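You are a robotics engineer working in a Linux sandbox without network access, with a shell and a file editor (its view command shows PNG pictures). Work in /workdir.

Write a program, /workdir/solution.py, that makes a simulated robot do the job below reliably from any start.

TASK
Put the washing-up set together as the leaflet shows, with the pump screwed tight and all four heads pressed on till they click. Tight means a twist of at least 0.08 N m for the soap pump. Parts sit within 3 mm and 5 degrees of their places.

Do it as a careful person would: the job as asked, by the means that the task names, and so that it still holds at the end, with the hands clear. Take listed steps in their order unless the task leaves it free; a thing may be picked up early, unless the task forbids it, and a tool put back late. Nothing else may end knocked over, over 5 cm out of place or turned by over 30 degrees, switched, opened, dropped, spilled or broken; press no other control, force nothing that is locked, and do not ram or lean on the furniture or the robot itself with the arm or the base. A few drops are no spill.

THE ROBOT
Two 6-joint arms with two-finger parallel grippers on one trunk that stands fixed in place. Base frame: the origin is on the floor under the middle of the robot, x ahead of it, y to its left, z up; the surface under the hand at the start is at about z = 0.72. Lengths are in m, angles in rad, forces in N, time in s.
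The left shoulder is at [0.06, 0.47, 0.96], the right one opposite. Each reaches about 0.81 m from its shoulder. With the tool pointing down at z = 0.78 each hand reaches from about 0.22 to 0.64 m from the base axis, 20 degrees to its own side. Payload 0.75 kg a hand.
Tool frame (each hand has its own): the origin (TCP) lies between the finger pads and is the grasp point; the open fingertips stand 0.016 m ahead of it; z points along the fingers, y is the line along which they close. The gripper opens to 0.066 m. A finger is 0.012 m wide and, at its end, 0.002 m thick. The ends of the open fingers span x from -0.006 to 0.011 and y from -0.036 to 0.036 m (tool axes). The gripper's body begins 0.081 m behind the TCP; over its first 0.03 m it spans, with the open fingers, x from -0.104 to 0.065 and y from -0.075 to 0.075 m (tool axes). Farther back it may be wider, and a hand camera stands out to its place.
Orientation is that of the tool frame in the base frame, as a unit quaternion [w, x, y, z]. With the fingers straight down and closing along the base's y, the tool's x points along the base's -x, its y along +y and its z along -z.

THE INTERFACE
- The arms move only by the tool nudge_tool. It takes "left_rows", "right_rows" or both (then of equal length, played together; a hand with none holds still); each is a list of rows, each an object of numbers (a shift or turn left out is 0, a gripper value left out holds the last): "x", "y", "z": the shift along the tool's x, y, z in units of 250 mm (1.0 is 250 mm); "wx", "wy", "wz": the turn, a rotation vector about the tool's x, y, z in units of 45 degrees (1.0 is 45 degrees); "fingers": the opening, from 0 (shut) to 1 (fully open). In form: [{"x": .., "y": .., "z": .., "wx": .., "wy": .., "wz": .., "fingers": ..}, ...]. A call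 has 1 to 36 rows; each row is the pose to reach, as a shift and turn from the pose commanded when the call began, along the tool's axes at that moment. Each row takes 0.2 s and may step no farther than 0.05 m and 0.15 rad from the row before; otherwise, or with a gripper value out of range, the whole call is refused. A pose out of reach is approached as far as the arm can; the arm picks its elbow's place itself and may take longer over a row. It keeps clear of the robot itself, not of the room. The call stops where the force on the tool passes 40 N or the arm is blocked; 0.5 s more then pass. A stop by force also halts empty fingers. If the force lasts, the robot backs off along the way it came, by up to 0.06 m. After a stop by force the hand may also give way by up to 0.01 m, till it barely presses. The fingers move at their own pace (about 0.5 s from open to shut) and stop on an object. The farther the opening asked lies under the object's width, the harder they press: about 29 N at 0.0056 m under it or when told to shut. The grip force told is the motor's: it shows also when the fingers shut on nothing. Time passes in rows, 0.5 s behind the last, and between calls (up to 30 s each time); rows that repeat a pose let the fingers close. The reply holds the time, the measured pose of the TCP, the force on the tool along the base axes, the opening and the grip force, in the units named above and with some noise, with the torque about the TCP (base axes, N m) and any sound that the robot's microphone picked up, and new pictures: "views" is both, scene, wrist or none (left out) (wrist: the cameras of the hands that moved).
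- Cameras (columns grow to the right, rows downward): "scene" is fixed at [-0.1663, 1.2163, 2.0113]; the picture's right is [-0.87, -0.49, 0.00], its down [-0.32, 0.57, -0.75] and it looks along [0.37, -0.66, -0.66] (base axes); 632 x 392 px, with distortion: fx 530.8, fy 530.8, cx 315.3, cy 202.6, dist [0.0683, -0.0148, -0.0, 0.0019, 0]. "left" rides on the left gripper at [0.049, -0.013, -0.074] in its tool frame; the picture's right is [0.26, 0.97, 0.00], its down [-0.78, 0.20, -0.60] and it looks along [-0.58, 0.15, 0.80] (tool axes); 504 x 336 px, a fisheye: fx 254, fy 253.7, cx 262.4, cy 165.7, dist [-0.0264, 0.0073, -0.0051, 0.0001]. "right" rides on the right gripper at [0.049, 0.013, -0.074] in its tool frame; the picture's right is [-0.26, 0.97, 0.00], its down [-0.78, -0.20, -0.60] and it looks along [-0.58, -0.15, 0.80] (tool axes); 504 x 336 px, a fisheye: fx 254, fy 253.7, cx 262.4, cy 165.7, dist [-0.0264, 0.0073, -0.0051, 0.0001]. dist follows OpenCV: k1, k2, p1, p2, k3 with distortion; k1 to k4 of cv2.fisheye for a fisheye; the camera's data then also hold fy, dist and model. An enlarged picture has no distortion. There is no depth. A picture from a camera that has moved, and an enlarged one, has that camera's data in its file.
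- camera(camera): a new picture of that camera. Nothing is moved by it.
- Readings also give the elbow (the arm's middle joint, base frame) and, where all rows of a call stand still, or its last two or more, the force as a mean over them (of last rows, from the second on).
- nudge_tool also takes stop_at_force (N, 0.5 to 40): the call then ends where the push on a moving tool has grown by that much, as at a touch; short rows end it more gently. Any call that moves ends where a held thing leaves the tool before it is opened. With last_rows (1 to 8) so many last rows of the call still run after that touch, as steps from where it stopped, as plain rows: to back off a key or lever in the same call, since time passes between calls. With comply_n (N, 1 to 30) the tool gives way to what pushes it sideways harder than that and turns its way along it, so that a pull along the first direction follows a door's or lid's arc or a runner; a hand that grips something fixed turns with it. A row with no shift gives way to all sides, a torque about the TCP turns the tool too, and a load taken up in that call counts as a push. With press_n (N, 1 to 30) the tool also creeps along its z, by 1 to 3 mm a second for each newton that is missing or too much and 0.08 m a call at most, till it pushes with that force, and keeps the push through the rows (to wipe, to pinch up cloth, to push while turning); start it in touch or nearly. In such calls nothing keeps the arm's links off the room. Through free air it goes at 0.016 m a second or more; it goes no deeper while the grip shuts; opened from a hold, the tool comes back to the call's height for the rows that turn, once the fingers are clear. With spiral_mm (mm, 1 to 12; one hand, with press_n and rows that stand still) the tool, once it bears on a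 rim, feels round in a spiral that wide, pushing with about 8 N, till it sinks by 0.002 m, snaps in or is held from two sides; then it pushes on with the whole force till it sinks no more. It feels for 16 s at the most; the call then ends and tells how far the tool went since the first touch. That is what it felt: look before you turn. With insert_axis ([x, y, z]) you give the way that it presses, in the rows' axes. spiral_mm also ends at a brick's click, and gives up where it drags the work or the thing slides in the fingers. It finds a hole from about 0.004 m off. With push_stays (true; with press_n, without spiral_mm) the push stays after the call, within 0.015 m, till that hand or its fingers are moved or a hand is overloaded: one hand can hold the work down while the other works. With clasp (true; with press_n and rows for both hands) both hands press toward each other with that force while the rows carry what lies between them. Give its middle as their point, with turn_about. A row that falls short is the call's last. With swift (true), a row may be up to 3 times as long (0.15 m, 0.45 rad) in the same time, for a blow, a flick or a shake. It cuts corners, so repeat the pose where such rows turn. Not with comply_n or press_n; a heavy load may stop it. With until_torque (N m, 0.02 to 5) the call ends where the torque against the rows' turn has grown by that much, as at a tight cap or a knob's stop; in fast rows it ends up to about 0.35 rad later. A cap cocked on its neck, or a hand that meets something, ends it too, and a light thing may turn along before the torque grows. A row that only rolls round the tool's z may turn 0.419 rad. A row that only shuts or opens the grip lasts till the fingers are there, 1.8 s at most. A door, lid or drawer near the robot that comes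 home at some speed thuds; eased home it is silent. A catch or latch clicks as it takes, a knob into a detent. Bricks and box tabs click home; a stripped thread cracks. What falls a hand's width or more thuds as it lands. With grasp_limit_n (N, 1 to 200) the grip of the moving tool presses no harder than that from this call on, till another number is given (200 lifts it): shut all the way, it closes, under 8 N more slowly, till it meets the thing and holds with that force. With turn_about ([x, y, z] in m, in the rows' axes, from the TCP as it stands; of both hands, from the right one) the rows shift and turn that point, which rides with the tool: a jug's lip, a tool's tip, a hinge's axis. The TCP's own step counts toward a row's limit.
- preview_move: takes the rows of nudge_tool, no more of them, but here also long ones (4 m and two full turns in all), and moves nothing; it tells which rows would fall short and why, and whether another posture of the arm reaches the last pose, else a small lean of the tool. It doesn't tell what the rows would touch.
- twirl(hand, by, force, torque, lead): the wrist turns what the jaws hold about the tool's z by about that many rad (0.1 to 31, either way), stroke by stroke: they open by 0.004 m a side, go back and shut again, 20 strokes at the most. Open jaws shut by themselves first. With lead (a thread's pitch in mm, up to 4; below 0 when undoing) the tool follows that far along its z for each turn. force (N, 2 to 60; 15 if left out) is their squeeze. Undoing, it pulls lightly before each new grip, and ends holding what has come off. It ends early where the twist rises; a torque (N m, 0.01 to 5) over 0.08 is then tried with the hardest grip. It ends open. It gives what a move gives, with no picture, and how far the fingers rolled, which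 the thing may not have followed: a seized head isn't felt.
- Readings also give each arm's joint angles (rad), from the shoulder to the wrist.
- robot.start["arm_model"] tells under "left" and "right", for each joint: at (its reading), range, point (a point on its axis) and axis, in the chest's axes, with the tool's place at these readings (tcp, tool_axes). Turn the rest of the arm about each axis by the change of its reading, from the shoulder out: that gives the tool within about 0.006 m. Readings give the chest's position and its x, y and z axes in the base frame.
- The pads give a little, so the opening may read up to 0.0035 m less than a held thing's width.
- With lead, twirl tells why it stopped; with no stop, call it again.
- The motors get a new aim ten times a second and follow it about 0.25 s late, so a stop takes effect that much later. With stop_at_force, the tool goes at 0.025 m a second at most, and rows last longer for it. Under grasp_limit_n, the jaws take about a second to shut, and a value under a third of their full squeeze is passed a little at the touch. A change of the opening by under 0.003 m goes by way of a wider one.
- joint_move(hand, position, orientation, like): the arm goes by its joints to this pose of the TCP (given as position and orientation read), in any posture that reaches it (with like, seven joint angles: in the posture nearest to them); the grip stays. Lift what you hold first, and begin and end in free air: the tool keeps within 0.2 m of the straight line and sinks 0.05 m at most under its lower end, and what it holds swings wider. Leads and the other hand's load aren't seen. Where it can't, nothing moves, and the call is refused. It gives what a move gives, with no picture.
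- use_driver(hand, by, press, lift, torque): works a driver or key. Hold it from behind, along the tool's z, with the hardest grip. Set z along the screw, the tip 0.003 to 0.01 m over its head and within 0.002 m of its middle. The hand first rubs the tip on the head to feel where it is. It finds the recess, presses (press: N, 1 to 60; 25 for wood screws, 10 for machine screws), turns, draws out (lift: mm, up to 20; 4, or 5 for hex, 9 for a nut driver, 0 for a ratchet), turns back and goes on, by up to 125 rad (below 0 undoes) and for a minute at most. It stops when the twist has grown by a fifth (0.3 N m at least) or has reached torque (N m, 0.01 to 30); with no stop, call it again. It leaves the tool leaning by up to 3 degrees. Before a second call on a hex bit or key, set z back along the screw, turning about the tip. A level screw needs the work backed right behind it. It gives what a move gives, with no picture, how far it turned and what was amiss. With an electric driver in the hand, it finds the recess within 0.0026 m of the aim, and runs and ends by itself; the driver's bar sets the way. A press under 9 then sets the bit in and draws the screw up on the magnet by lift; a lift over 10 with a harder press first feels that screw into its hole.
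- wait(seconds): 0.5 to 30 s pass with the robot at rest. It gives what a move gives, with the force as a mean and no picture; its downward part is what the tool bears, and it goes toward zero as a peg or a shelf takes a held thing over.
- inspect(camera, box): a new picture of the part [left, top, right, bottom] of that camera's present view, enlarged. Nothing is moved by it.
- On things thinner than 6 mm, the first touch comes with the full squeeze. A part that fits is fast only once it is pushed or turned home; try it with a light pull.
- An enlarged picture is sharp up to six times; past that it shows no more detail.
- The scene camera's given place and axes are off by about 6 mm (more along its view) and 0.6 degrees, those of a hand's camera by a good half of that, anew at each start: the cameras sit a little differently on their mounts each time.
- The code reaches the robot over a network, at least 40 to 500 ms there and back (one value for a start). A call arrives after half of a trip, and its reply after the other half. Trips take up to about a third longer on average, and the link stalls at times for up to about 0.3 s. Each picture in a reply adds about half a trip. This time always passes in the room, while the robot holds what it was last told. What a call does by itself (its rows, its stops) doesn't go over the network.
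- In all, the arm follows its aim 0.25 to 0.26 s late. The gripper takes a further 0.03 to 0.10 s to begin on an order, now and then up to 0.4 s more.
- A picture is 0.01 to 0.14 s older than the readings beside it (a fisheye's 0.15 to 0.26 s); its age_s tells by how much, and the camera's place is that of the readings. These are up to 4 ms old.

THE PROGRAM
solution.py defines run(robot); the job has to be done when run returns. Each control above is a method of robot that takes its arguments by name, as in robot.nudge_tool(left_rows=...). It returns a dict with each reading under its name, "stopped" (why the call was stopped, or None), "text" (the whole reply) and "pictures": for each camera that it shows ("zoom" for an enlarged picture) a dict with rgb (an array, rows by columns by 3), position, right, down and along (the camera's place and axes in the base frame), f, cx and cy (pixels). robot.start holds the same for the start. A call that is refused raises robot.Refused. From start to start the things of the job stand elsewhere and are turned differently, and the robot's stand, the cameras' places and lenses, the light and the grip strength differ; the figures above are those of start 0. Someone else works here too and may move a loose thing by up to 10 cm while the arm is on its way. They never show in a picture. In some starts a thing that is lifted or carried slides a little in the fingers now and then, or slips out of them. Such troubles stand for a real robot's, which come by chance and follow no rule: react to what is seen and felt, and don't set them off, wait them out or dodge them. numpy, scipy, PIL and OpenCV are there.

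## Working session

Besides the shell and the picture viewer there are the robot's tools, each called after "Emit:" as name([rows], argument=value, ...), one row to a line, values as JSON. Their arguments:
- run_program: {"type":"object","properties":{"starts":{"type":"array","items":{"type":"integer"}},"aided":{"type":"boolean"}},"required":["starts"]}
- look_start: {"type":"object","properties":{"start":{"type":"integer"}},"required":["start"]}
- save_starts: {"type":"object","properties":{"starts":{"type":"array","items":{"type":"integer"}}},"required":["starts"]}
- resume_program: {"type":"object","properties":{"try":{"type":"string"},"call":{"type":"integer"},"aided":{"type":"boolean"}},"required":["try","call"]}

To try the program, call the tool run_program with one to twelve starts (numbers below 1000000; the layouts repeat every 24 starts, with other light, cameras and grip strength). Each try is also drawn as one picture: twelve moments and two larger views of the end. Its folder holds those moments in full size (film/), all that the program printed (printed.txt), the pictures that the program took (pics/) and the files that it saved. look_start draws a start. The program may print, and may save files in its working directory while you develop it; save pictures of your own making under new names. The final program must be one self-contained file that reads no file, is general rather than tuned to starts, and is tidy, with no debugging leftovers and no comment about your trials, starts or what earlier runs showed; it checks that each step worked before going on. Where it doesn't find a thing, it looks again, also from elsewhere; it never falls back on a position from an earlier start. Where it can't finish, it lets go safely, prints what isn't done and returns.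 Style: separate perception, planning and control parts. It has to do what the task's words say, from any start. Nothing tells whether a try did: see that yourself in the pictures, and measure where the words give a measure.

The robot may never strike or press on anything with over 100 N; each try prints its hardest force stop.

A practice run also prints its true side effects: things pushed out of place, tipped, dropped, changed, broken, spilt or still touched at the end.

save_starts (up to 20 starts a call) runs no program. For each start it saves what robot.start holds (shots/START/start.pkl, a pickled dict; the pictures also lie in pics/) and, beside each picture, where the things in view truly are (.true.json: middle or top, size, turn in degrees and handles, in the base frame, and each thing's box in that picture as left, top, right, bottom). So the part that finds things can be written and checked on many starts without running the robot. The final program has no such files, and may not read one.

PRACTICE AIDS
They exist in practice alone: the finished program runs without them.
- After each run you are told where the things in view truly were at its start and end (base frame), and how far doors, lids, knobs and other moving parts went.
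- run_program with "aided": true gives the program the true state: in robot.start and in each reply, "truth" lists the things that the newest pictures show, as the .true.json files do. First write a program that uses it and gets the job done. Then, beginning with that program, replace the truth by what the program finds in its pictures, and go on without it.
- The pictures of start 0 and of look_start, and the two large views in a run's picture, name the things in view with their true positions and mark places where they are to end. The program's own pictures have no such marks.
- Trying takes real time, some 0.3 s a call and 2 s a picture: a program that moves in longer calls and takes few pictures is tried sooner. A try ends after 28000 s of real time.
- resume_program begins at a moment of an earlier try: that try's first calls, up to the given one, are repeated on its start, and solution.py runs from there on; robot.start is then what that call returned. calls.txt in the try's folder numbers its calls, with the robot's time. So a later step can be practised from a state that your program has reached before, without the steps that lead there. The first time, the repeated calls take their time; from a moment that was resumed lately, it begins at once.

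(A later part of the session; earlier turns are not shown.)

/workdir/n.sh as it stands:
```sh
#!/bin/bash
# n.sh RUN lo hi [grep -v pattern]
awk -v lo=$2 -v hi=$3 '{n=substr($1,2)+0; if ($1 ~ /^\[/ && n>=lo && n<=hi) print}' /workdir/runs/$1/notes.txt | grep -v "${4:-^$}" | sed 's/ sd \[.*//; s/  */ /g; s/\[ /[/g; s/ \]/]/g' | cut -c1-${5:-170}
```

```bash
cd /workdir && cat src/j_grasps.py src/k_motion.py
```

```text
@dataclass
class Grasp:
    hold: np.ndarray        # the tool's pose in the part's frame
    width: float
    back: float             # how far the tool has to back off to be clear of the part
    cost: float
    firm: bool
    sink: float = 0.0
    spare: float = 14 * MM  # by how much the fingers open wider than the part

    @property
    def opening(self):
        return min(self.width + self.spare, FULL_OPENING)

    @property
    def parting(self):
        return min(self.width + 8 * MM, FULL_OPENING)

    def at(self, hold):
        return replace(self, hold=hold)


@lru_cache(None)
def grasps_of(part):
    grasps = []
    for pinch in part.pinches:
        between = pose(rot_z(pinch.turn * DEG), np.array([pinch.x, pinch.y, pinch.height]) * MM)
        for angle, roll in itertools.product(range(pinch.angles[0], pinch.angles[1] + 1, 10), (0, np.pi)):
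            hold = between @ pose(rot_y(np.pi + angle * DEG) @ rot_z(roll)) @ shift(*-PINCH_POINT)
            points = apply(inverse(hold), part.spots[0])
            near = (np.abs(points[:, 0]) < 20 * MM) & (np.abs(points[:, 1]) < 40 * MM)
            grasps.append(Grasp(hold, pinch.width * MM, 38 * MM - points[near, 2].min(), pinch.cost, pinch.firm,
                                pinch.sink * MM))
    return grasps


@lru_cache(None)
def makeshift_grasps_of(part):
    """Shallow and slanting pinches, for getting a part out of an awkward or far spot."""
    grasps = []
    for grasp, slant in itertools.product(grasps_of(part), (0, -12, 12, -28, 28)):
        hold = grasp.hold @ shift(*PINCH_POINT) @ pose(rot_x(slant * DEG)) @ shift(*-PINCH_POINT - 2 * MM * UP)
        x, y, z = apply(inverse(hold), part.spots[0]).T
        passed = np.abs(y[(np.abs(x - PINCH_POINT[0]) < 6 * MM) & (np.abs(y) < 45 * MM) & (z < 16 * MM)])
        spare = max(2 * passed.max(initial=0) - grasp.width, 0) + 8 * MM
        if grasp.width + spare < FULL_OPENING + 8 * MM:
            grasps.append(replace(grasp, hold=hold, cost=grasp.cost + 1 + abs(slant) / 15, firm=False, spare=spare))
    return grasps


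def posture_cost(side, joints):
    """Stretched elbows, straight wrists and joints near their ends work badly."""
    ease, q = ARMS[side].ease(joints), np.moveaxis(joints, -1, 0)
    shortfalls = (1.1 - q[2]) / 0.55, (0.6 - q[4]) / 0.4, (0.25 - ease) / 0.3
    cost = sum(np.maximum(s, 0) ** 2 for s in shortfalls) + 0.05 * q[3] ** 2 + 0.03 * q[5] ** 2
    return np.where(ease > 0.04, cost, np.inf)


@lru_cache(None)
def hand_cloud(side, millimetres):
    shapes = ARMS[side].hand_shapes(np.eye(4), millimetres * MM)
    return [apply(at, shape.scatter(500)[0]) for shape, at in shapes]


def room_between_hands(giver, given, taken):
    """The room to spare with both hands on the part, coming and going along their own axes."""
    relative = inverse(given.hold) @ taken.hold
    spare = min(norm(apply(relative, PINCH_POINT) - PINCH_POINT) - 15 * MM, (0.12 - relative[2, 2]) * 40 * MM, 4 * MM)
    if spare > 0:
        tree = cKDTree(np.vstack(hand_cloud(giver, round(given.width / MM)) + hand_cloud(giver, round(given.opening / MM))))
        for opening, back in ((taken.width, 0), (taken.opening, 0), (taken.opening, 15 * MM)):
            for points, room in zip(hand_cloud(OTHER[giver], round(opening / MM)), (7 * MM, 7 * MM, 30 * MM)):
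                gaps = tree.query(apply(relative @ shift(z=-back), points), distance_upper_bound=room + spare)[0]
                spare = min(spare, gaps.min() - room)
                if spare <= 0:
                    return spare
    return spare


MEETING_POSES = pose(Rotation.random(900, random_state=0).as_matrix(),
                     np.tile([(0.38, 0, 1.02), (0.36, 0.1, 1.02), (0.36, -0.1, 1.02)], (300, 1)))


@dataclass
class Step:
    """A planned move of one hand, with the cost of it and of all that follows."""
    cost: float = np.inf
    side: str = None
    grasp: Grasp = None
    at: np.ndarray = None   # the part's pose


def cheapest(steps):
    return min([Step(), *steps], key=lambda step: step.cost)


class GraspPlanner:
    """Finds how to bring a part to one of its goal poses: in one hand, or passed to the other."""

    PASSING, REVERSING = 1.3, 2.0
    LIFT = 40 * MM

    def __init__(self, world, part, goals, rise, exact=True, grasps=grasps_of, goal_costs=(0,)):
        self.world, self.part, self.rise, self.exact, self.grasps = world, part, rise, exact, grasps(part)
        self.relief = (SpoutRelief if PUMP_HEAD in world.riders(part) else Relief)(world, [part])
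        self.goals = (np.reshape(goals, (-1, 1, 4, 4)) @ part.symmetries).reshape(-1, 4, 4)
        self.goal_costs = np.repeat(goal_costs, len(part.symmetries))

    def _best(self, side, grasp, poses, rise, opening, tilt_cost=0.8, extra=0.0):
        """The best of a part's poses for having it in this grasp there, coming from above or going up."""
        tools, extra = poses @ grasp.hold, np.broadcast_to(extra, len(poses))
        cost = extra + posture_cost(side, ARMS[side].solve(tools)) + np.where(tools[:, 2, 2] > 0.05, np.inf, 0)
        some = np.argsort(cost)[:min(14, np.isfinite(cost).sum())]
        if not len(some):
            return Step()
        tools = tools[some]
        ways = np.stack([tools, tools @ shift(z=-grasp.back / 2), tools @ shift(z=-grasp.back), shift(z=rise) @ tools])
        room = Bulk(side, opening).room(self.relief, ways[:3]).min(axis=0)
        blind = self.relief.room(spread_points(tools, np.linspace(ARMS[side].mount[:3, 3], PINCH_POINT, 8)[:5])).min(axis=1) < 3 * MM
        cost = (extra[some] + 0.6 * blind + np.array([1, 0.01, 0.2, 0.3]) @ posture_cost(side, self.world.joints_for(side, ways))
                + np.where(room > 1 * MM, 2.5 * np.exp(-room / (3.5 * MM)), np.inf) + tilt_cost * (1 + tools[:, 2, 2]))
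        return Step(cost.min(), side, grasp, poses[some[cost.argmin()]])

    def placing(self, side, grasp):
        if self.exact and not grasp.firm:
            return Step()
        return self._best(side, grasp, self.goals, self.rise, grasp.parting, 2.5 if self.exact else 0.8, self.goal_costs)

    @cached_property
    def placings(self):
        return {side: [self.placing(side, grasp) for grasp in self.grasps] for side in ARMS}

    def passing(self, giver, given, worst=np.inf):
        """How and where the other hand best takes the part over."""
        taker, best = OTHER[giver], Step(worst)
        symmetries = self.part.symmetries if self.part.fold else self.part.symmetries[::3]
        tools = MEETING_POSES
        own = 0.5 * posture_cost(giver, ARMS[giver].solve(tools))
        tools, own = tools[own < 0.4], own[own < 0.4]
        for placing in sorted(self.placings[taker], key=lambda step: step.cost + (step.grasp.cost if step.grasp else 0)):
            onward = self.PASSING + placing.cost + (placing.grasp.cost if placing.grasp else 0)
            if not onward + 0.2 < best.cost:
                break
            for symmetry in symmetries:
                taken = placing.grasp.at(symmetry @ placing.grasp.hold)
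                spare = room_between_hands(giver, given, taken)
                if spare > 0:
                    tightness = 1 - spare / (4 * MM)
                    best = cheapest([best, self._meeting(giver, given, taken, tools, own + onward + tightness)])
        return best if best.side else Step()

    def _meeting(self, giver, given, taken, tools, cost):
        taker, poses = OTHER[giver], tools @ inverse(given.hold)
        others = poses @ taken.hold
        cost = cost + 0.3 * (1 + given.hold[:3, 2] @ taken.hold[:3, 2]) + sum(
            0.25 * posture_cost(side, ARMS[side].solve(at @ shift(z=-back)))
            for side, at, back in ((taker, others, 0), (taker, others, taken.back + 0.03), (giver, tools, given.back + 0.03)))
        for k in np.argsort(cost)[:8]:
            if all(Bulk(side, FULL_OPENING).room(self.relief, at) > 25 * MM
                   and ARMS[side].ease(self.world.joints_for(side, at)) > 0.1
                   for side, at in ((giver, tools[k]), (taker, others[k]))) \
                    and room_between_arms(self.world, giver, tools[k], others[k], -11) > 0:
                return Step(cost[k], taker, taken, poses[k])
        return Step()

    def drawing(self, goal):
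        """How best to take hold of the part for drawing it over the table to the goal."""
        picks = (self._best(side, grasp, self.goals, 0, grasp.opening) for side in ARMS for grasp in self.grasps)
        return cheapest(replace(pick, cost=pick.cost + self._best(pick.side, pick.grasp, goal[None], 0, pick.grasp.opening).cost)
                        for pick in picks if pick.side)

    def picking(self, lift=LIFT, may_pass=True):
        """How best to take the part from where it lies; of a reversible part either end may be taken for the top."""
        poses, extra = self.world.pose(self.part) @ self.part.symmetries, 0.0
        if self.part.reversible:
            poses = np.concatenate([poses, self.part.turned_over(poses, 180)])
            extra = self.REVERSING * (poses[:, 2, 2] < -0.5)
        picks = [(self._best(side, grasp, poses, lift, grasp.opening, extra=extra), placing)
                 for side in ARMS for grasp, placing in zip(self.grasps, self.placings[side])]
        picks = sorted(((pick.cost + pick.grasp.cost, pick, placing) for pick, placing in picks if pick.cost < np.inf),
                       key=lambda item: item[0])
        best = cheapest(Step(cost + placing.cost, pick.side, pick.grasp, pick.at) for cost, pick, placing in picks)
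        for cost, pick, _ in picks[:24] if may_pass else ():
            passing = self.passing(pick.side, pick.grasp, best.cost - cost)
            best = cheapest([best, Step(cost + passing.cost, pick.side, pick.grasp, pick.at)])
        return best


def stand_way(world, goal):
    """The stand's poses on a straight slide to a place."""
    at = world.pose(STAND)
    return [shift(*share * (goal - at[:2, 3])) @ at for share in np.linspace(0, 1, 8)]


def in_stands_way(world, goal, things, margin):
    way = stand_way(world, goal)
    found = []
    for part in things:
        if part in world.known:
            points = apply(world.pose(part), part.shape.edge_points[::5])
            distances = [STAND.distance_beside(at, points).min() for at in way]
            if min(distances) < min(margin, distances[0] - 1 * MM) or distances[0] == 0 and part in LOOSE:
                found.append(part)
    return found


def stand_cost(world, place):
    """How awkward the work would be with the stand at a place."""
    at = pose(world.pose(STAND)[:3, :3], (*place, TABLE))
    seats = np.array([(-39, -27, 0), (28, -27, 0), (47.5, -27, 0), (-65, 45, 0), (65, 45, 0)]) * MM
    left, right = (norm((apply(at, seats) - arm.shoulder)[:, :2], axis=1) for arm in ARMS.values())
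    reaches = np.array([left[:2].max(), right[:2].max(), left[3:].max(), right[3:].max(), np.minimum(left, right)[:3].max()])
    return np.sum((np.maximum(reaches - (0.535, 0.6, 0.63, 0.59, 0.555), 0) / (0.03, 0.03, 0.03, 0.03, 0.015)) ** 2)


def plan_stand(world):
    """Where to slide the stand so that both arms reach all its seats."""
    here = world.pose(STAND)[:2, 3]
    near_edge = here[0] - apply(world.pose(STAND), STAND.shape.corners)[:, 0].min()
    places = np.mgrid[BASE_FRONT + near_edge + 0.04:0.5:0.015, -0.12:0.12:0.015].reshape(2, -1).T
    costs = np.array([stand_cost(world, place) + 1.3 + 3 * norm(place - here) for place in places])
    best = stand_cost(world, here), here
    for k in np.argsort(costs):
        if costs[k] < best[0] and not in_stands_way(world, places[k], (BEECH, WALNUT), 12 * MM):
            cost = costs[k] + 0.7 * len(in_stands_way(world, places[k], LOOSE, 28 * MM))
            best = min(best, (cost, places[k]), key=lambda item: item[0])
    return best[1]


def free_places(world, part, keep_clear, for_sides):
    """Resting poses on open spots for these arms, away from the stand's given poses, and how awkward each is."""
    relief, middle = Relief(world, [part]), part.shape.middle
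    grid = pose(place=np.mgrid[0.27:0.62:0.025, -0.55:0.56:0.025, 0:1].reshape(3, -1).T)
    places, costs = [], []
    for rest in part.rests:
        yaws = np.arange(0, 360 / (1 if rest[0] % 180 else part.fold or 12), 30) * DEG
        poses = (grid[:, None] @ [part.resting(rest, yaw, UP) for yaw in yaws]).reshape(-1, 4, 4)
        points = spread_points(poses, middle + 1.2 * (part.spots[0][::7] - middle))
        floor = world.floor(points)
        poses[:, 2, 3] += floor[:, 0] - TABLE
        room = relief.room(points * [1, 1, 0] + UP * (TABLE + BOARD_THICKNESS + 10 * MM), beside_only=True).min(axis=1)
        good = (room >= 12 * MM) & (np.ptp(floor, axis=1) == 0) & world.on_table(points, 0.03).all(axis=1)
        for at in keep_clear:
            good &= STAND.distance_beside(at, points).min(axis=1) > 0.05
        distances = {side: norm((points.mean(axis=1) - arm.shoulder)[:, :2], axis=1) for side, arm in ARMS.items()}
        for giver, taker in itertools.product(ARMS, for_sides):
            cost = ((distances[taker] - 0.44) / 0.13) ** 4 + 0.3 * np.abs(poses[:, 1, 3]) + 25 * (Relief.RADII[-1] - room)
            some = [k for k in np.argsort(cost) if good[k] and distances[giver][k] < 0.69][:max(3 * len(yaws), 10)]
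            places.append(poses[some])
            costs.append(cost[some] + 1.5 * (rest != part.rests[0]))
    return np.concatenate(places), np.concatenate(costs)


# ======================================================================================
# Control: moving the arms
# ======================================================================================

class Trouble(Exception):
    """A step did not go as planned."""


class NoWay(Trouble):
    """There is no free way to a pose; nothing has been touched."""


class Servo:
    """Turns wanted joint angles into aims. A soft joint sags, and friction holds it back."""

    FRICTION = np.array([0.06, 0.55, 0.3, 0.06, 0.13, 0.1]) * DEG
    LEANING_FRICTION = np.array([0, 0.33, 0, 0, 0, 0]) * DEG       # more, as the upper arm leans out
    REVERSAL_GAIN = 6

    def __init__(self, joints):
        self.sag = np.array([0.1, -0.4, 0.0, -0.3, -0.2, 0.1]) * DEG
        self.restart(joints)

    def restart(self, joints):
        """The robot has set its aim to where the arm is."""
        self.wanted = self.aim = joints
        self.lead, self.push = np.zeros((2, 6))

    def aim_for(self, joints):
        friction = self.FRICTION + self.LEANING_FRICTION * np.sin(joints[1])
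        self.lead = np.clip(self.lead + self.REVERSAL_GAIN * (joints - self.wanted), -friction, friction)
        self.wanted = joints
        return joints + self.sag + self.lead + self.push

    def learn(self, joints, share):
        """The present aim has brought the joints here; this share of the miss is put down to sag."""
        self.sag = np.clip(self.sag + share * wrap(self.wanted - joints), -4 * DEG, 4 * DEG)
        self.wanted = joints


@dataclass
class Track:
    """A straight way on which a tool comes in to a pose."""
    side: str
    home: np.ndarray
    axis: np.ndarray        # points back along the way
    point: np.ndarray       # what has to keep to the way, in the tool frame

    def at(self, height):
        return shift(*self.axis * height) @ self.home


class Motion:
    """Moves the tools to true poses."""

    ROWS = 36
    CAUGHT = 4.5 * MM       # a tool that lags this much has met something

    def __init__(self, robot, world):
        self.robot, self.world = robot, world
        self.reply, self.clicks = robot.start, 0
        self.servos = {side: Servo(world.joints[side]) for side in ARMS}

    def _call(self, rows, options):
        try:
            self.reply = self.robot.nudge_tool(**options, **{f"{side}_rows": rows[side] for side in rows})
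        except self.robot.Refused as refusal:
            for side in rows:
                self.relax(side)
            raise Trouble(f"a move was refused: {refusal}") from refusal
        self.world.read(self.reply)
        self.clicks += bool(re.search(r"heard:.*(snap|click)", self.reply["text"]))

    def _aims(self, side, path):
        """Aims for a path of joint angles, with steps that are too long for a row divided."""
        servo = self.servos[side]
        aims = [servo.aim]
        for joints in path:
            aim = servo.aim_for(joints)
            step = twist_between(*ARMS[side].forward([aims[-1], aim]))
            aims.extend(np.linspace(aims[-1], aim, int(max(norm(step[:3]) / 0.048, norm(step[3:]) / 0.145)) + 2)[1:])
        return aims[1:]

    def _rows(self, side, aims, opening):
        arm, rows = ARMS[side], []
        for step in inverse(arm.forward(self.servos[side].aim)) @ arm.forward(aims):
            values = np.r_[step[:3, 3] / 0.25, rot_vector(step[:3, :3]) / (45 * DEG)]
            rows.append(dict(zip(("x", "y", "z", "wx", "wy", "wz"), values.tolist())))
            if opening is not None:
                rows[-1]["fingers"] = float(np.clip(opening / FULL_OPENING, 0, 1))
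        return rows

    def play(self, paths, opening=None, **options):
        """Send each arm along its path of joint angles."""
        paths = {side: self._aims(side, path) for side, path in paths.items()}
        count = max(len(path) for path in paths.values())
        for first in range(0, count, self.ROWS):
            rows = range(first, min(first + self.ROWS, count))
            aims = {side: [path[min(k, len(path) - 1)] for k in rows] for side, path in paths.items()}
            self._call({side: self._rows(side, aims[side], opening) for side in aims}, options)
            cut_short = self.reply["stopped"]
            for side, servo in ((side, self.servos[side]) for side in aims):
                servo.aim = aims[side][-1]
                if self.reply["stopped"] or f"{side} hand out of reach" in self.reply["text"]:
                    servo.restart(self.world.joints[side])
                    cut_short = cut_short or "out of reach"
            if cut_short:
                raise (Trouble if self.reply["stopped"] else NoWay)(f"a move ended early: {cut_short}")

    def travel(self, goals, opening=None):
        """Bring tools to their goals through free air."""
        relief = Relief(self.world)
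        paths = {side: plan_route(self.world, relief, side, goal, len(goals) == 1) for side, goal in goals.items()}
        if any(path is None for path in paths.values()):
            raise NoWay("an arm has no free way to where it should go")
        self.play({side: [*path, path[-1]] for side, path in paths.items()}, opening)
        for side in goals:
            self.learn(side)

    def park(self, *sides):
        """Take arms out of the way; the other arm goes first if it is in theirs."""
        for side in sides:
            try:
                self._park(side)
            except NoWay:
                self._park(OTHER[side])
                self._park(side)

    def _park(self, side):
        if np.abs(self.world.joints[side] - ArmModel.PARKED).max() > 0.1:
            self.travel({side: self.world.tool_at(side, ArmModel.PARKED)})

    def learn(self, side, apart_from=np.zeros(3), point=np.zeros(3), share=1.0):
        """Put the tool's miss down to sag, apart from a point's miss along a direction."""
        world, servo = self.world, self.servos[side]
        tool = world.tool(side)
        miss = apply(world.tool_at(side, servo.wanted), point) - apply(tool, point)
        servo.learn(world.joints_for(side, shift(*apart_from * (miss @ apart_from)) @ tool), share)

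    def line(self, side, goal, pace=15 * MM, opening=None, **options):
        """Move a tool straight to a pose, by at most pace in each row."""
        start = self.world.tool_at(side, self.servos[side].wanted)
        way = twist_between(start, goal)
        count = int(max(norm(way[:3]) / pace, norm(way[3:]) / 0.1)) + 1
        tools = np.array([moved(start, way * k / count) for k in range(1, count + 1)])
        self.play({side: self.world.joints_for(side, tools)}, opening, **options)

    def rise(self, side, height):
        """Go straight up, in stages, as the arm sags by an unknown amount when it takes up a load."""
        start = self.world.tool(side)
        for stage in np.linspace(0, height, 2 + int(height / 0.03))[1:]:
            self.line(side, shift(z=stage) @ start, 7 * MM)
            self.learn(side)

    def grip(self, side, opening, rows=3, **options):
        self.play({side: [self.servos[side].wanted] * rows}, opening, **options)

    def swing(self, side, joints):
        """Move the joints straight to these angles, and rest there for a steady reading."""
        self.play({side: [*joint_path(side, [self.servos[side].wanted, joints]), joints, joints]})

    def relax(self, side):
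        """Let the next aim press no way."""
        servo = self.servos[side]
        servo.wanted, (servo.lead, servo.push) = self.world.joints[side], np.zeros((2, 6))

    def miss(self, side, goal, point):
        """The way from a point that rides with the tool to where the goal pose has it."""
        return apply(goal, point) - apply(self.world.tool(side), point)

    def height(self, track):
        return -self.miss(track.side, track.home, track.point) @ track.axis

    def centre(self, track, lowest, within, rounds=8):
        """In free air, correct the tool till it is close to the track. Each small move misses a little by chance."""
        for _ in range(rounds):
            height = self.height(track)
            turn = norm(twist_between(self.world.tool(track.side), track.home)[3:])
            if norm(self.miss(track.side, track.at(height), track.point)) < within and turn < max(within / 0.06, 1 * DEG):
                return
            self.line(track.side, track.at(np.clip(height - 0.3 * MM, lowest, lowest + 1.5 * MM)))
            self.learn(track.side, share=0.35)

    def advance(self, track, to, step):
        """Go along the track to a height; False if the tool comes to rest on something before."""
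        height = asked = self.height(track)
        while height > to + 1 * MM:
            way, before = min(step if height == asked else 2.5 * MM, max(height - to, 2 * MM)), height
            stalled, asked = height > asked, asked - way
            self.line(track.side, track.at(asked), 6 * MM)
            height = self.height(track)
            if before - height > 0.7 * way:
                asked = height
                self.learn(track.side)
            else:
                self.learn(track.side, track.axis, track.point)
            stuck = stalled and before - height < 0.35 * way and height - asked > self.CAUGHT
            if stuck or self.reply[f"{track.side}_wrist_force"][2] > 15:
                return False
        return True
```

```bash
cd /workdir && ./n.sh 036_start40 747 790 "see" 150; ./n.sh 036_start34 98 116 "xx" 130;  ./n.sh 036_start39 388 400 "line" 130; ./n.sh 036_start39 430 468 "line\|view" 130
```

```text
[747] grip left 0.0 -> 0.0 22.3
[747] INJECT fell [([0.618, 0.349, 0.738], 29)]
[747] TROUBLE injected drop
[748] grip left 29.5 -> 30.1 0.1
[749] line l miss [2.36 -0.73 2.03] [-0. -0.2 -0.] z 906.59 F [1.4, -0.8, -7.1]
[750] STATE stand cpu 235 real 1522
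[754] FIND stand 2 0.63 [342 -13 720] tilt 0 yaw -146 true-err [-2. -1. 1.] tilt 0 yaw -146.0
[763] FIND pump head 4 0.49 [604 359 734] tilt 30 yaw 56 true-err [-2. 3. 4.] tilt 29 yaw 57.0
[767] FIND pump head 2 0.45 [604 359 733] tilt 30 yaw 57 true-err [-2. 3. 4.] tilt 29 yaw 57.0
[767] PLAN pump head exact none
[767] PLAN pump head aside none
[767] PLAN pump head aside 3.8 l p[0 1 13] a51 t21
[770] line l miss [1.47 -0.26 1.46] [0.2 -0.4 -0.1] z 779.17 F [-10.5, 1.3, 3.1]
[770] lower to 24.82 h 23.97 lat [1.74 -0.39 0.67]
[771] line l miss [-0.22 -0.05 0.18] [-0.3 -0. 0.3] z 767.52 F [-11.0, 2.9, 3.6]
[772] line l miss [0.55 1.19 -0.11] [0. 0.1 0.3] z 757.57 F [-10.5, 1.7, 4.3]
[772] lower to 0.0 h 0.09 lat [0.52 1.2 -0.03]
[774] grip left 0.0 -> 20.2 29.9
[775] line l miss [-1.86 -0.03 1.82] [0.1 0.3 -0.4] z 775.86 F [6.1, -0.9, -7.7]
[776] line l miss [1.43 -0.61 0.82] [-0.3 -0.4 -0.] z 796.88 F [4.1, -0.3, -7.2]
[779] ROUTE left 23 1.63
[780] TEXT nudge_tool None ["left hand out of reach, approached as far as the arm can: row 23 (row 23: the arm would meet the robot's body; short by 0
[780] TROUBLE a move ended early: out of reach
[781] line l miss [-2.42 -0.98 -0.4] [-0.2 0.2 0.1] z 794.74 F [-1.6, 4.9, -1.5]
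[782] view r head 47 pitch 35 d 0.3 room 397 [0.62 0.59 1.27 0.51 1.45 -0.59]
[784] view r head -58 pitch 25 d 0.3 room 231 [1.24 0.76 0.85 -0.25 1.7 0.27]
[786] FIND stand 2 0.57 [343 -14 721] tilt 1 yaw -146 true-err [-1. -2. 2.] tilt 0 yaw -146.0
[787] PLAN pump head aside 2.2 l p[0 0 12] a50 t33
[788] ROUTE left None 1.25
[788] TROUBLE an arm has no free way to where it should go
[789] line l miss [0.28 -0.11 -0.05] [-0. 0. -0.] z 1107.89 F [6.3, -1.0, 4.7]
[790] view r head 47 pitch 35 d 0.3 room 399 [0.61 0.6 1.26 0.51 1.45 -0.59]
[98] grip left 56.0 -> 55.4 0.1
[99] line l miss [8.48 -2.16 -0.09] [-0.1 -1.5 -0.5] z 802.1 F [-0.8, 0.2, -6.6]
[101] see l stand q 0.73 sur 0.5 d [-0.07 -0.48 -0.15 -0. -0. -0.01]
[102] line l miss [-0.1 -1.04 1.71] [-0.5 -0.4 -0.4] z 795.92 F [-11.5, 11.3, 2.9]
[102] lower to 29.08 h 27.63 lat [0.31 -1.31 0.35]
[103] line l miss [0.06 0.53 0.69] [-0.2 0. -0.2] z 783.36 F [-12.9, 12.3, 2.9]
[104] line l miss [1.6 1.71 -0.71] [0.2 -0. 0.4] z 771.85 F [-12.8, 12.3, 3.7]
[105] line l miss [0.64 1.07 -0.02] [0.2 -0. 0.2] z 770.04 F [-14.1, 13.1, 2.1]
[105] lower to 0.0 h -0.29 lat [0.64 1.07 -0.02]
[106] see l stand q 0.75 sur 0.08 d [0.05 0.17 0. -0.01 0.01 0.09]
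[107] grip left 0.0 -> 25.7 21.2
[108] line l miss [-16.31 -15.75 1.48] [-0.1 0.3 -2.2] z 770.44 F [16.7, -13.1, -7.1]
[109] see l stand q 0.73 sur 0.59 d [2.68 -1.77 0.04 -0.05 0.02 0.89]
[110] line l miss [-17.9 -16.94 0.56] [-0.3 0. -3.3] z 771.37 F [13.4, -6.9, -6.5]
[111] see l stand q 0.72 sur 5.4 d [8.09 -1.52 0.22 -0.01 -0. 6.55]
[112] TEXT nudge_tool stopped in row 10 (left hand): the held thing left the tool; the commanded pose is now the measured one ['st
[112] TROUBLE a move ended early: stopped in row 10 (left hand): the held thing left the tool; the commanded pose is now the measu
[113] grip left 35.0 -> 34.7 0.1
[114] line l miss [-3.52 0. -2.49] [0.3 0.7 0.2] z 819.81 F [5.9, -9.0, -5.1]
[114] STATE stand cpu 43 real 302
[388] see l dispenser q 0.78 sur 0.39 d [-0.05 0.12 -0.04 0.03 0.03 0.08]
[390] see r dispenser q 0.5 sur 1.18 d [0.24 -0.35 -0.53 0.05 0.01 0.14]
[392] lower to 41.3 h 41.79 lat [0.13 0.17 0.32]
[396] lower to 0.0 h -0.16 lat [0.15 0.6 1.4]
[397] see r dispenser q 0.45 sur 0.44 d [-0.08 -0.56 -0.09 -0.17 0.18 0.13]
[397] TROUBLE the dispenser is not where it was
[398] grip right 56.0 -> 55.8 0.0
[430] see l holder q 0.74 sur 4.82 d [-0.21 -1.12 0.35 -0.38 0.45 0.21]
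[430] see l dispenser q 0.8 sur 2.06 d [-0.43 -0.21 0.35 0.21 -0.01 0.05]
[431] lower to 83.0 h 82.7 lat [-2.03 0.63 -0.]
[434] lower to 74.0 h 73.41 lat [0.35 1.15 -0.]
[436] lower to 63.0 h 56.54 lat [0.97 0.65 -0.]
[439] lower to 54.0 h 52.8 lat [1.34 2.35 -0.01]
[444] CAUGHT to 8.0 h 13.05 lat [-0.92 -1.57 0.]
[445] see r dispenser q 0.43 sur 0.23 d [-0.03 0.33 0.05 0.3 0.01 -0.15]
[445] TROUBLE the dispenser is not seen in the hand
[454] FIND stand 2 0.57 [313 2 720] tilt 0 yaw -89 true-err [2. -1. 1.] tilt 0 yaw -89.0
[454] see l stand q 0.79 sur 0.74 d [-0.15 -0.29 0.38 -0.01 -0.03 0.1]
[455] see r dispenser q 0.46 sur 0.4 d [-0.26 -0.1 0.12 -0.09 0.33 -0.19]
[455] PLAN dispenser aside 0.1 r p[0 0 73] a0 t1
[456] see r dispenser q 0.46 sur 0.37 d [-0.26 -0.09 0.1 -0.08 0.33 -0.19]
[458] see r dispenser q 0.49 sur 0.9 d [-0.26 -0.21 0.07 -0.3 0.48 -0.1]
[466] CAUGHT to 5.0 h 13.2 lat [-6.87 -3.38 0.]
[467] grip right 56.0 -> 56.4 0.0
[468] TROUBLE the dispenser could not be fitted as it was held
```

```bash
cd /workdir && grep "TEXT" runs/036_start40/notes.txt | cut -c1-420; cat src/d_arm.py src/i_routes.py
```

```text
[127] TEXT nudge_tool None ['heard: thud']
[452] TEXT nudge_tool None ['heard: thud']
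[746] TEXT nudge_tool None ['heard: thud']
[780] TEXT nudge_tool None ["left hand out of reach, approached as far as the arm can: row 23 (row 23: the arm would meet the robot's body; short by 0.017 m and 0.035 rad)"]
[821] TEXT nudge_tool None ['heard: thud']
[882] TEXT nudge_tool None ['heard: thud']
[1162] TEXT nudge_tool None ['heard: snap']
[1210] TEXT nudge_tool None ['heard: snap']
[1251] TEXT nudge_tool None ['heard: snap']


FULL_OPENING = 66 * MM
PINCH_POINT = np.array([3.0, 0, 12]) * MM      # where the fingertips bear on a part, in the tool frame
FINGER_SECTIONS = (                            # z, x from, x to, inner y, outer y
    (-68, -17, 19, 7, 24), (-54, -22, 24, 6.3, 24.5), (-44, -22, 28, 5.4, 24.5), (-33, -18.5, 19, 4.4, 22.5),
    (-22, -14.75, 15.95, 3.4, 18.1), (16, -1.75, 8.3, 0, 1.35))


def finger_rings(sign, gap=0):
    return [frame(z, x0, x1, *sorted((sign * (inner + gap / 2), sign * (outer + gap / 2))))
            for z, x0, x1, inner, outer in FINGER_SECTIONS]


FINGERS = {sign: Shape(["finger"] + finger_rings(sign)) for sign in (-1, 1)}
OPEN_FINGERTIPS = Shape(*[["cut", rings[-2], "finger", rings[-1]]
                          for rings in (finger_rings(sign, FULL_OPENING / MM) for sign in (-1, 1))], spacing=1 * MM)


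class ArmModel:
    """The nominal build of one arm: its joints, its hand and its camera."""

    UPPER_ARM = np.array([0.06, 0.0, 0.3])
    FOREARM = 0.3
    HAND = 0.1997
    LOW = np.array([-2.0, -0.33, 0.38, -2.7, 0.2, -2.95])
    HIGH = np.array([2.4, 1.2, 3.0, 2.7, 2.15, 2.95])
    STIFFNESS = np.array([200, 260, 230, 100, 90, 30])      # N m per rad
    PARKED = np.array([0.2, -0.15, 1.6, 0.0, 1.5, 0.0])

    def __init__(self, side, sign, camera_turn):
        self.side, self.sign = side, sign
        self.shoulder = np.array([0.06, -0.47 * sign, 0.96])
        self.mount = pose(rot(camera_turn), np.array([48.6, 12.85 * sign, -74.0]) * MM)
        self.tool, self.camera = f"{side} tool", f"{side} camera"
        self.body = Shape(block("hand", -14, 20, -75, 75, -92, -68), block("hand", -32, 32, -30, 30, -215, -92),
                          block("hand", 20, 66, 13 * sign - 11, 13 * sign + 11, -96, -76),
                          block("hand", -105, -32, -24, 24, -135, -80))
        self.body_points = self.body.scatter(170)[0]

    def steps(self, joints):
        """Each link's pose in the link before it, and the tool's in the last link."""
        q, s = np.moveaxis(np.asarray(joints), -1, 0), self.sign
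        return [pose(rot_z(s * q[0])), pose(rot_y(q[1])) @ shift(*self.UPPER_ARM),
                pose(rot_y(q[2])) @ shift(z=self.FOREARM), pose(rot_z(s * q[3])), pose(rot_y(q[4])),
                pose(rot_z(s * q[5])) @ shift(z=self.HAND)]

    def forward(self, joints):
        tool = shift(*self.shoulder)
        for step in self.steps(joints):
            tool = tool @ step
        return tool

    def jacobian(self, joints, point=np.zeros(3)):
        """How a point that rides with the tool moves with each joint."""
        tools = self.forward(joints + 1e-5 * np.eye(7, 6)) @ shift(*point)
        return (tools[:6, :3, 3] - tools[6, :3, 3]).T / 1e-5

    def solve(self, tool):
        """Joint angles for tool poses; a pose too far away gives a straight elbow."""
        wrist = tool[..., :3, 3] - self.HAND * tool[..., :3, 2] - self.shoulder
        upper, crook = norm(self.UPPER_ARM), np.arctan2(self.UPPER_ARM[0], self.UPPER_ARM[2])
        heading = np.arctan2(wrist[..., 1], wrist[..., 0])
        cosine = (np.sum(wrist ** 2, axis=-1) - upper ** 2 - self.FOREARM ** 2) / (2 * upper * self.FOREARM)
        bend = np.arccos(np.clip(cosine, -1, 1))
        lean = (np.arctan2(norm(wrist[..., :2], axis=-1), wrist[..., 2])
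                - np.arctan2(self.FOREARM * np.sin(bend), upper + self.FOREARM * np.cos(bend)))
        m = np.swapaxes(rot_z(heading) @ rot_y(lean + bend), -1, -2) @ tool[..., :3, :3]
        return np.stack([self.sign * heading, lean - crook, bend + crook,
                         self.sign * np.arctan2(m[..., 1, 2], m[..., 0, 2]), np.arccos(np.clip(m[..., 2, 2], -1, 1)),
                         self.sign * np.arctan2(m[..., 2, 1], -m[..., 2, 0])], axis=-1)

    def ease(self, joints):
        """How far the nearest joint stays from its limit; negative out of reach."""
        return np.minimum(joints - self.LOW, self.HIGH - joints).min(axis=-1)

    def hand_shapes(self, tool, opening):
        return [(FINGERS[s], tool @ shift(y=s * opening / 2)) for s in (-1, 1)] + [(self.body, tool)]


ARMS = {"left": ArmModel("left", -1, (-0.544, -0.419, 1.264)),
        "right": ArmModel("right", 1, (-0.4476, -0.5824, 1.759))}
OTHER = {"left": "right", "right": "left"}


# ======================================================================================
# Planning: free room, routes, viewpoints and grasps
# ======================================================================================

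class Relief:
    """The heights of the table and of all on it, for telling how much room points have."""

    CELL = 2 * MM
    CORNER = np.array([0.0, -0.9])
    CELLS = (520, 860)
    RADII = np.array([0, 2, 4, 8, 12, 20, 30, 44]) * MM

    def __init__(self, world, without=(), lowest=TABLE):
        heights = np.full(self.CELLS, TABLE, np.float32)
        x, y = (self.CORNER[k] + self.CELL * np.arange(self.CELLS[k]) for k in (0, 1))
        heights[x < BASE_FRONT] = BASE_TOP
        for arm in ARMS.values():
            heights[np.hypot(x[:, None] - arm.shoulder[0], y - arm.shoulder[1]) < 0.1] = arm.shoulder[2] + 0.08
        x, y = x - world.table_middle()[0], y - world.table_middle()[1]
        heights[:, np.abs(y) < LEAFLET_HALF_WIDTH] += np.clip(LEAFLET_SLOPE * (x - LEAFLET_FOOT), 0, 0.28)[:, None]
        heights[x > TABLE_BACK] = heights[:, y < -TABLE_HALF_WIDTH] = TABLE + 1
        carried = {part for held in world.held.values() for part in (held, *world.riders(held))}
        for part in world.known - set(without) - carried:
            points = apply(world.pose(part), part.cloud)
            np.maximum.at(heights, self.cells(points), points[:, 2].astype(np.float32))
        heights = np.maximum(heights, np.float32(lowest))
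        sizes = np.round(2 * self.RADII / self.CELL).astype(int) + 1
        self.layers = np.dstack([cv2.dilate(heights, cv2.getStructuringElement(cv2.MORPH_ELLIPSE, (n, n))) for n in sizes])

    @classmethod
    def cells(cls, points):
        cells = np.clip(((points[..., :2] - cls.CORNER) / cls.CELL).astype(int), 0, np.array(cls.CELLS) - 1)
        return cells[..., 0], cells[..., 1]

    def heights(self, points):
        return self.layers[self.cells(points) + (0,)]

    def room(self, points, beside_only=False):
        """Each point's distance from the relief, up to the largest radius; negative inside it."""
        above = points[..., 2:].astype(np.float32) - self.layers[self.cells(points)]
        if beside_only:
            above = np.sign(above)
        beside = np.hypot(np.maximum(above[..., 1:], 0), self.RADII[:-1].astype(np.float32)).min(axis=-1)
        return np.minimum(np.minimum(above[..., 0], beside), self.RADII[-1])


class SpoutRelief(Relief):
    """A relief in which the room under the pump head's spout counts as free."""

    def __init__(self, world, without):
        super().__init__(world, [*without, PUMP_HEAD])
        self.head = cKDTree(apply(world.pose(PUMP_HEAD), PUMP_HEAD.spots[0]))

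    def room(self, points, beside_only=False):
        return np.minimum(super().room(points, beside_only), self.head.query(points, distance_upper_bound=0.05)[0] - 6 * MM)


def spread_points(poses, points):
    """The points at each pose of a stack."""
    return points @ np.swapaxes(poses[..., :3, :3], -1, -2) + poses[..., None, :3, 3]


@lru_cache(64)
def finger_points(opening):
    sections = np.array(FINGER_SECTIONS, float)
    points = []
    for z in (16, 12, 8, 3, -2, -8, -15, -22, -32, -44, -54):
        x0, x1, inner, outer = (np.interp(z, sections[:, 0], sections[:, k]) for k in range(1, 5))
        points += [(x, sign * (y + opening / MM / 2), z)
                   for x in (x0, (x0 + x1) / 2, x1) for y in (inner, outer) for sign in (-1, 1)]
    return np.array(points) * MM


class Bulk:
    """Points that stand for a hand and its load in the tool frame, each with a radius."""

    def __init__(self, side, opening, load=np.zeros((0, 3))):
        groups = ((finger_points(opening), 0), (ARMS[side].body_points, 10 * MM), (load, 2 * MM))
        self.points = np.vstack([points for points, _ in groups])
        self.radii = np.concatenate([np.full(len(points), radius) for points, radius in groups])

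    @classmethod
    def of(cls, world, side):
        if side not in world.held:
            return cls(side, FULL_OPENING)
        part = world.held[side]
        return cls(side, world.openings[side], apply(inverse(world.tool(side)) @ world.pose(part), part.spots[0][::3]))

    def room(self, relief, tools):
        return (relief.room(spread_points(tools, self.points)) - self.radii).min(axis=-1)


HAND_BALLS = np.array([(2, 0, 0, 42), (3, 0, -45, 58), (3, 55, -80, 30), (3, -55, -80, 30), (48, 0, -86, 30),
                       (-78, 0, -107, 45), (0, 0, -125, 50), (0, 0, -195, 55)]) * MM


def arm_balls(world, side, tools):
    """Centres and radii of balls that cover the load, the hand and the forearm at each tool pose."""
    arm, balls = ARMS[side], HAND_BALLS
    if side in world.held:
        part = world.held[side]
        balls = np.vstack([np.r_[apply(inverse(world.tool(side)), world.middle(part)), part.shape.radius], balls])
    waist, upper = arm.steps(arm.solve(tools))[:2]
    elbow = (waist @ upper)[..., None, :3, 3] + arm.shoulder
    hand = spread_points(tools, balls[:, :3])
    share = np.linspace(0, 0.8, 5)[:, None]
    forearm = elbow * (1 - share) + hand[..., -1:, :] * share
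    return np.concatenate([hand, forearm], axis=-2), np.r_[balls[:, 3], np.full(5, 55 * MM)]


def room_between_arms(world, side, tools, other_tool=None, first_ball=0):
    """The room that there truly is, or that the robot believes there is if that is much less."""
    other = OTHER[side]
    true = tools, world.tool(other) if other_tool is None else other_tool
    read = [ARMS[s].forward(world.joints_for(s, at)) for s, at in zip((side, other), true)]
    rooms = []
    for mine, theirs in (true, read):
        (centres, radii), (others, other_radii) = arm_balls(world, side, mine), arm_balls(world, other, theirs)
        room = norm(centres[..., None, :] - others, axis=-1) - radii[:, None] - other_radii
        rooms.append(room[..., first_ball:, first_ball:].min(axis=(-1, -2)))
    return np.minimum(rooms[0], rooms[1] + 10 * MM)


def joint_path(side, corners):
    """Joint angles along straight joint moves, in steps that one row can take."""
    arm, path = ARMS[side], []
    for a, b in zip(corners, corners[1:]):
        poses = arm.forward(np.linspace(a, b, 21))
        way = norm(np.diff(poses[:, :3, 3], axis=0), axis=1).max()
        turn = norm(rot_vector(poses[1:, :3, :3] @ np.swapaxes(poses[:-1, :3, :3], 1, 2)), axis=1).max()
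        count = int(np.ceil(max(20 * way / 0.044, 20 * turn / 0.135, np.abs(b - a).max() / 0.25)))
        path.extend(np.linspace(a, b, count + 1)[1:])
    return np.array(path or corners[-1:])


CRUISING = TABLE + 0.125        # over any loose part, wherever it may have been put meanwhile


def stops_near(world, side, joints, level):
    """Postures that lead away from one: raised over a level, backed off, or swung away from the other arm."""
    arm, tool, stops = ARMS[side], world.tool_at(side, joints), []
    backed = [world.joints_for(side, tool @ shift(z=-back)) for back in (0.05, 0.1)]
    swung = [joints - swing * np.eye(6)[0] for swing in (0.15, 0.35, 0.6)]
    for start in (joints, *backed, *swung):
        place = world.tool_at(side, start)[:3, 3]
        heights = level + np.array((0, 0.025, 0.05, 0.08, 0.12, 0.16, 0.22) if start is joints else (0.05, 0.14))
        rises = np.clip((heights - place[2]) / norm((place - arm.shoulder)[:2]), 0, 0.7)
        stops += [start - rise * np.eye(6)[1] for rise in np.unique([0, *rises])]
    return [stop for stop in stops[1:] if arm.ease(stop) >= min(arm.ease(joints), 0.03) - 1e-9]


def plan_route(world, relief, side, goal, alone=True):
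    """Joint angles along the shortest way to a tool pose that keeps the hand and its load clear of things.

    An arm that moves alone also keeps clear of the other one. Gives None if there is no such way.
    """
    bulk = Bulk.of(world, side)
    ends = np.array([world.joints[side], world.joints_for(side, goal)])
    tools = world.tool_at(side, ends)
    places, room, apart = tools[:, :3, 3], bulk.room(relief, tools), room_between_arms(world, side, tools)
    stops = np.array([*ends, ARMS[side].PARKED, *(s for end in ends for s in stops_near(world, side, end, places[:, 2].max()))])

    @lru_cache(None)
    def spare_room(a, b):
        way = world.tool_at(side, np.linspace(stops[a], stops[b], 2 + int(np.abs(stops[b] - stops[a]).max() / 0.04)))
        easing = 0.25 * norm(way[:, None, :3, 3] - places, axis=2) - 3 * MM
        spare = (bulk.room(relief, way) - np.minimum((room + easing).min(axis=1), 28 * MM)).min()
        midway = norm(way[:, None, :2, 3] - places[:, :2], axis=2).min(axis=1) > 0.06
        spare = spread_points(way[midway], bulk.points)[..., 2].min(initial=CRUISING + spare) - CRUISING
        if alone:
            spare = (room_between_arms(world, side, way) - np.minimum((apart + easing).min(axis=1), 20 * MM)).min(initial=spare)
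        return spare

    for squeeze in np.array([0.01, 7, 14]) * MM:
        lengths = norm((stops[:, None] - stops) * [1, 1, 0.8, 0.4, 0.4, 0.3], axis=2) + 0.1
        while True:
            distances, onward = dijkstra(lengths, indices=1, return_predecessors=True)
            if np.isinf(distances[0]):
                break
            route = [0]
            while route[-1] != 1 and spare_room(*sorted((route[-1], onward[route[-1]]))) > -squeeze:
                route.append(onward[route[-1]])
            if route[-1] == 1:
                return joint_path(side, list(stops[route]))
            lengths[route[-1], onward[route[-1]]] = lengths[onward[route[-1]], route[-1]] = 0
    return None


def heading_from(side, target):
    outward = target - ARMS[side].shoulder
    return np.arctan2(outward[1], outward[0])


def viewing_pose(world, side, target, sight, distance, roll=0.0, raised=17 * DEG):
    """Tool poses that look along the sight lines at a target, which shows above the fingertips."""
    mount = world.mount(side)
    ahead = mount[:3, :3] @ [0, -np.sin(raised), np.cos(raised)]
    heading, pitch = np.arctan2(sight[..., 1], sight[..., 0]), angle_between(sight, -UP)
    facing = rot_z(heading) @ rot_y(-pitch) @ rot_z(heading_from(side, target) - heading + roll)
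    rotation = facing @ rot_y(np.pi) @ rot_between(ahead, UP)
    return pose(rotation, target - sight * np.asarray(distance)[..., None] - rotation @ mount[:3, 3])


def sight_line(heading, pitch):
    """The direction that leans by pitch from straight down toward the heading."""
    return np.stack([np.sin(pitch) * np.cos(heading), np.sin(pitch) * np.sin(heading), -np.cos(pitch)], axis=-1)


def plan_view(world, relief, side, points, blockers, distance, liking, other_tools=()):
    """A tool pose, clear of the other arm's poses too, that shows the points; liking rates sight lines and rolls."""
    arm, target = ARMS[side], points.mean(axis=0)
    heading, pitch, roll, stretch = (a.ravel() for a in np.meshgrid(
        np.arange(0, 360, 15) * DEG, np.arange(5, 80, 10) * DEG, np.arange(-90, 91, 30) * DEG, (1, 1.25, 1.6)))
    sight = sight_line(heading, pitch)
    tools = viewing_pose(world, side, target, sight, distance * stretch, roll)
    joints = arm.solve(tools)
    cost = (stretch - 1 - liking(sight, roll) + 0.08 * np.abs(joints - world.joints[side]).max(axis=1)
            + 0.1 * np.abs(joints[:, 3]) + np.maximum(joints[:, 0] - 1.25, 0) + np.maximum(0.6 - joints[:, 4], 0)
            + np.where(arm.ease(joints) > 0.12, 0, np.inf))
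    order = np.argsort(cost)[:min(900, np.isfinite(cost).sum())]
    free = ((Bulk.of(world, side).room(relief, tools[order]) > 25 * MM)
            & (arm.ease(world.joints_for(side, tools[order])) > 0.03))
    for other_tool in (world.tool(OTHER[side]), *other_tools):
        free &= room_between_arms(world, side, tools[order], other_tool) > 20 * MM
    for swing in (0.08, 0.16, 0.26, 0.4):
        free &= room_between_arms(world, side, arm.forward(joints[order] - swing * np.eye(6)[0])) > 20 * MM
    best = np.inf, None
    for k in order[free][:150]:
        if cost[k] >= best[0]:
            break
        hidden = 1 - in_sight(target - sight[k] * distance * stretch[k], points, blockers).mean()
        if cost[k] + 2 * hidden < best[0]:
            best = cost[k] + 2 * hidden, tools[k]
    return best[1]


def survey_poses(world, side):
    """Tool poses whose pictures cover this arm's side of the table, from the outside inward."""
    arm, poses = ARMS[side], []
    targets = ((-0.15, 0.68), (-0.2, 0.5), (-0.15, 0.33), (0.17, 0.5), (0.12, 0.68), (0.4, 0.68),
               (0.55, 0.5), (0.45, 0.33), (1.0, 0.36), (0.92, 0.53), (0.68, 0.68))
    for k, (heading, radius) in enumerate(targets):
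        target, eye = (arm.shoulder * [1, 1, 0] + rot_z(arm.sign * turn) @ [out, 0, z] for turn, out, z in (
            (heading, radius, TABLE + 0.02), (max(heading, 0.08), 0.06 + 0.6 * radius, TABLE + 0.33)))
        poses.append(viewing_pose(world, side, target, unit(target - eye), norm(target - eye),
                                  (-1) ** k * 14 * DEG, 10 * DEG))
    return poses
```

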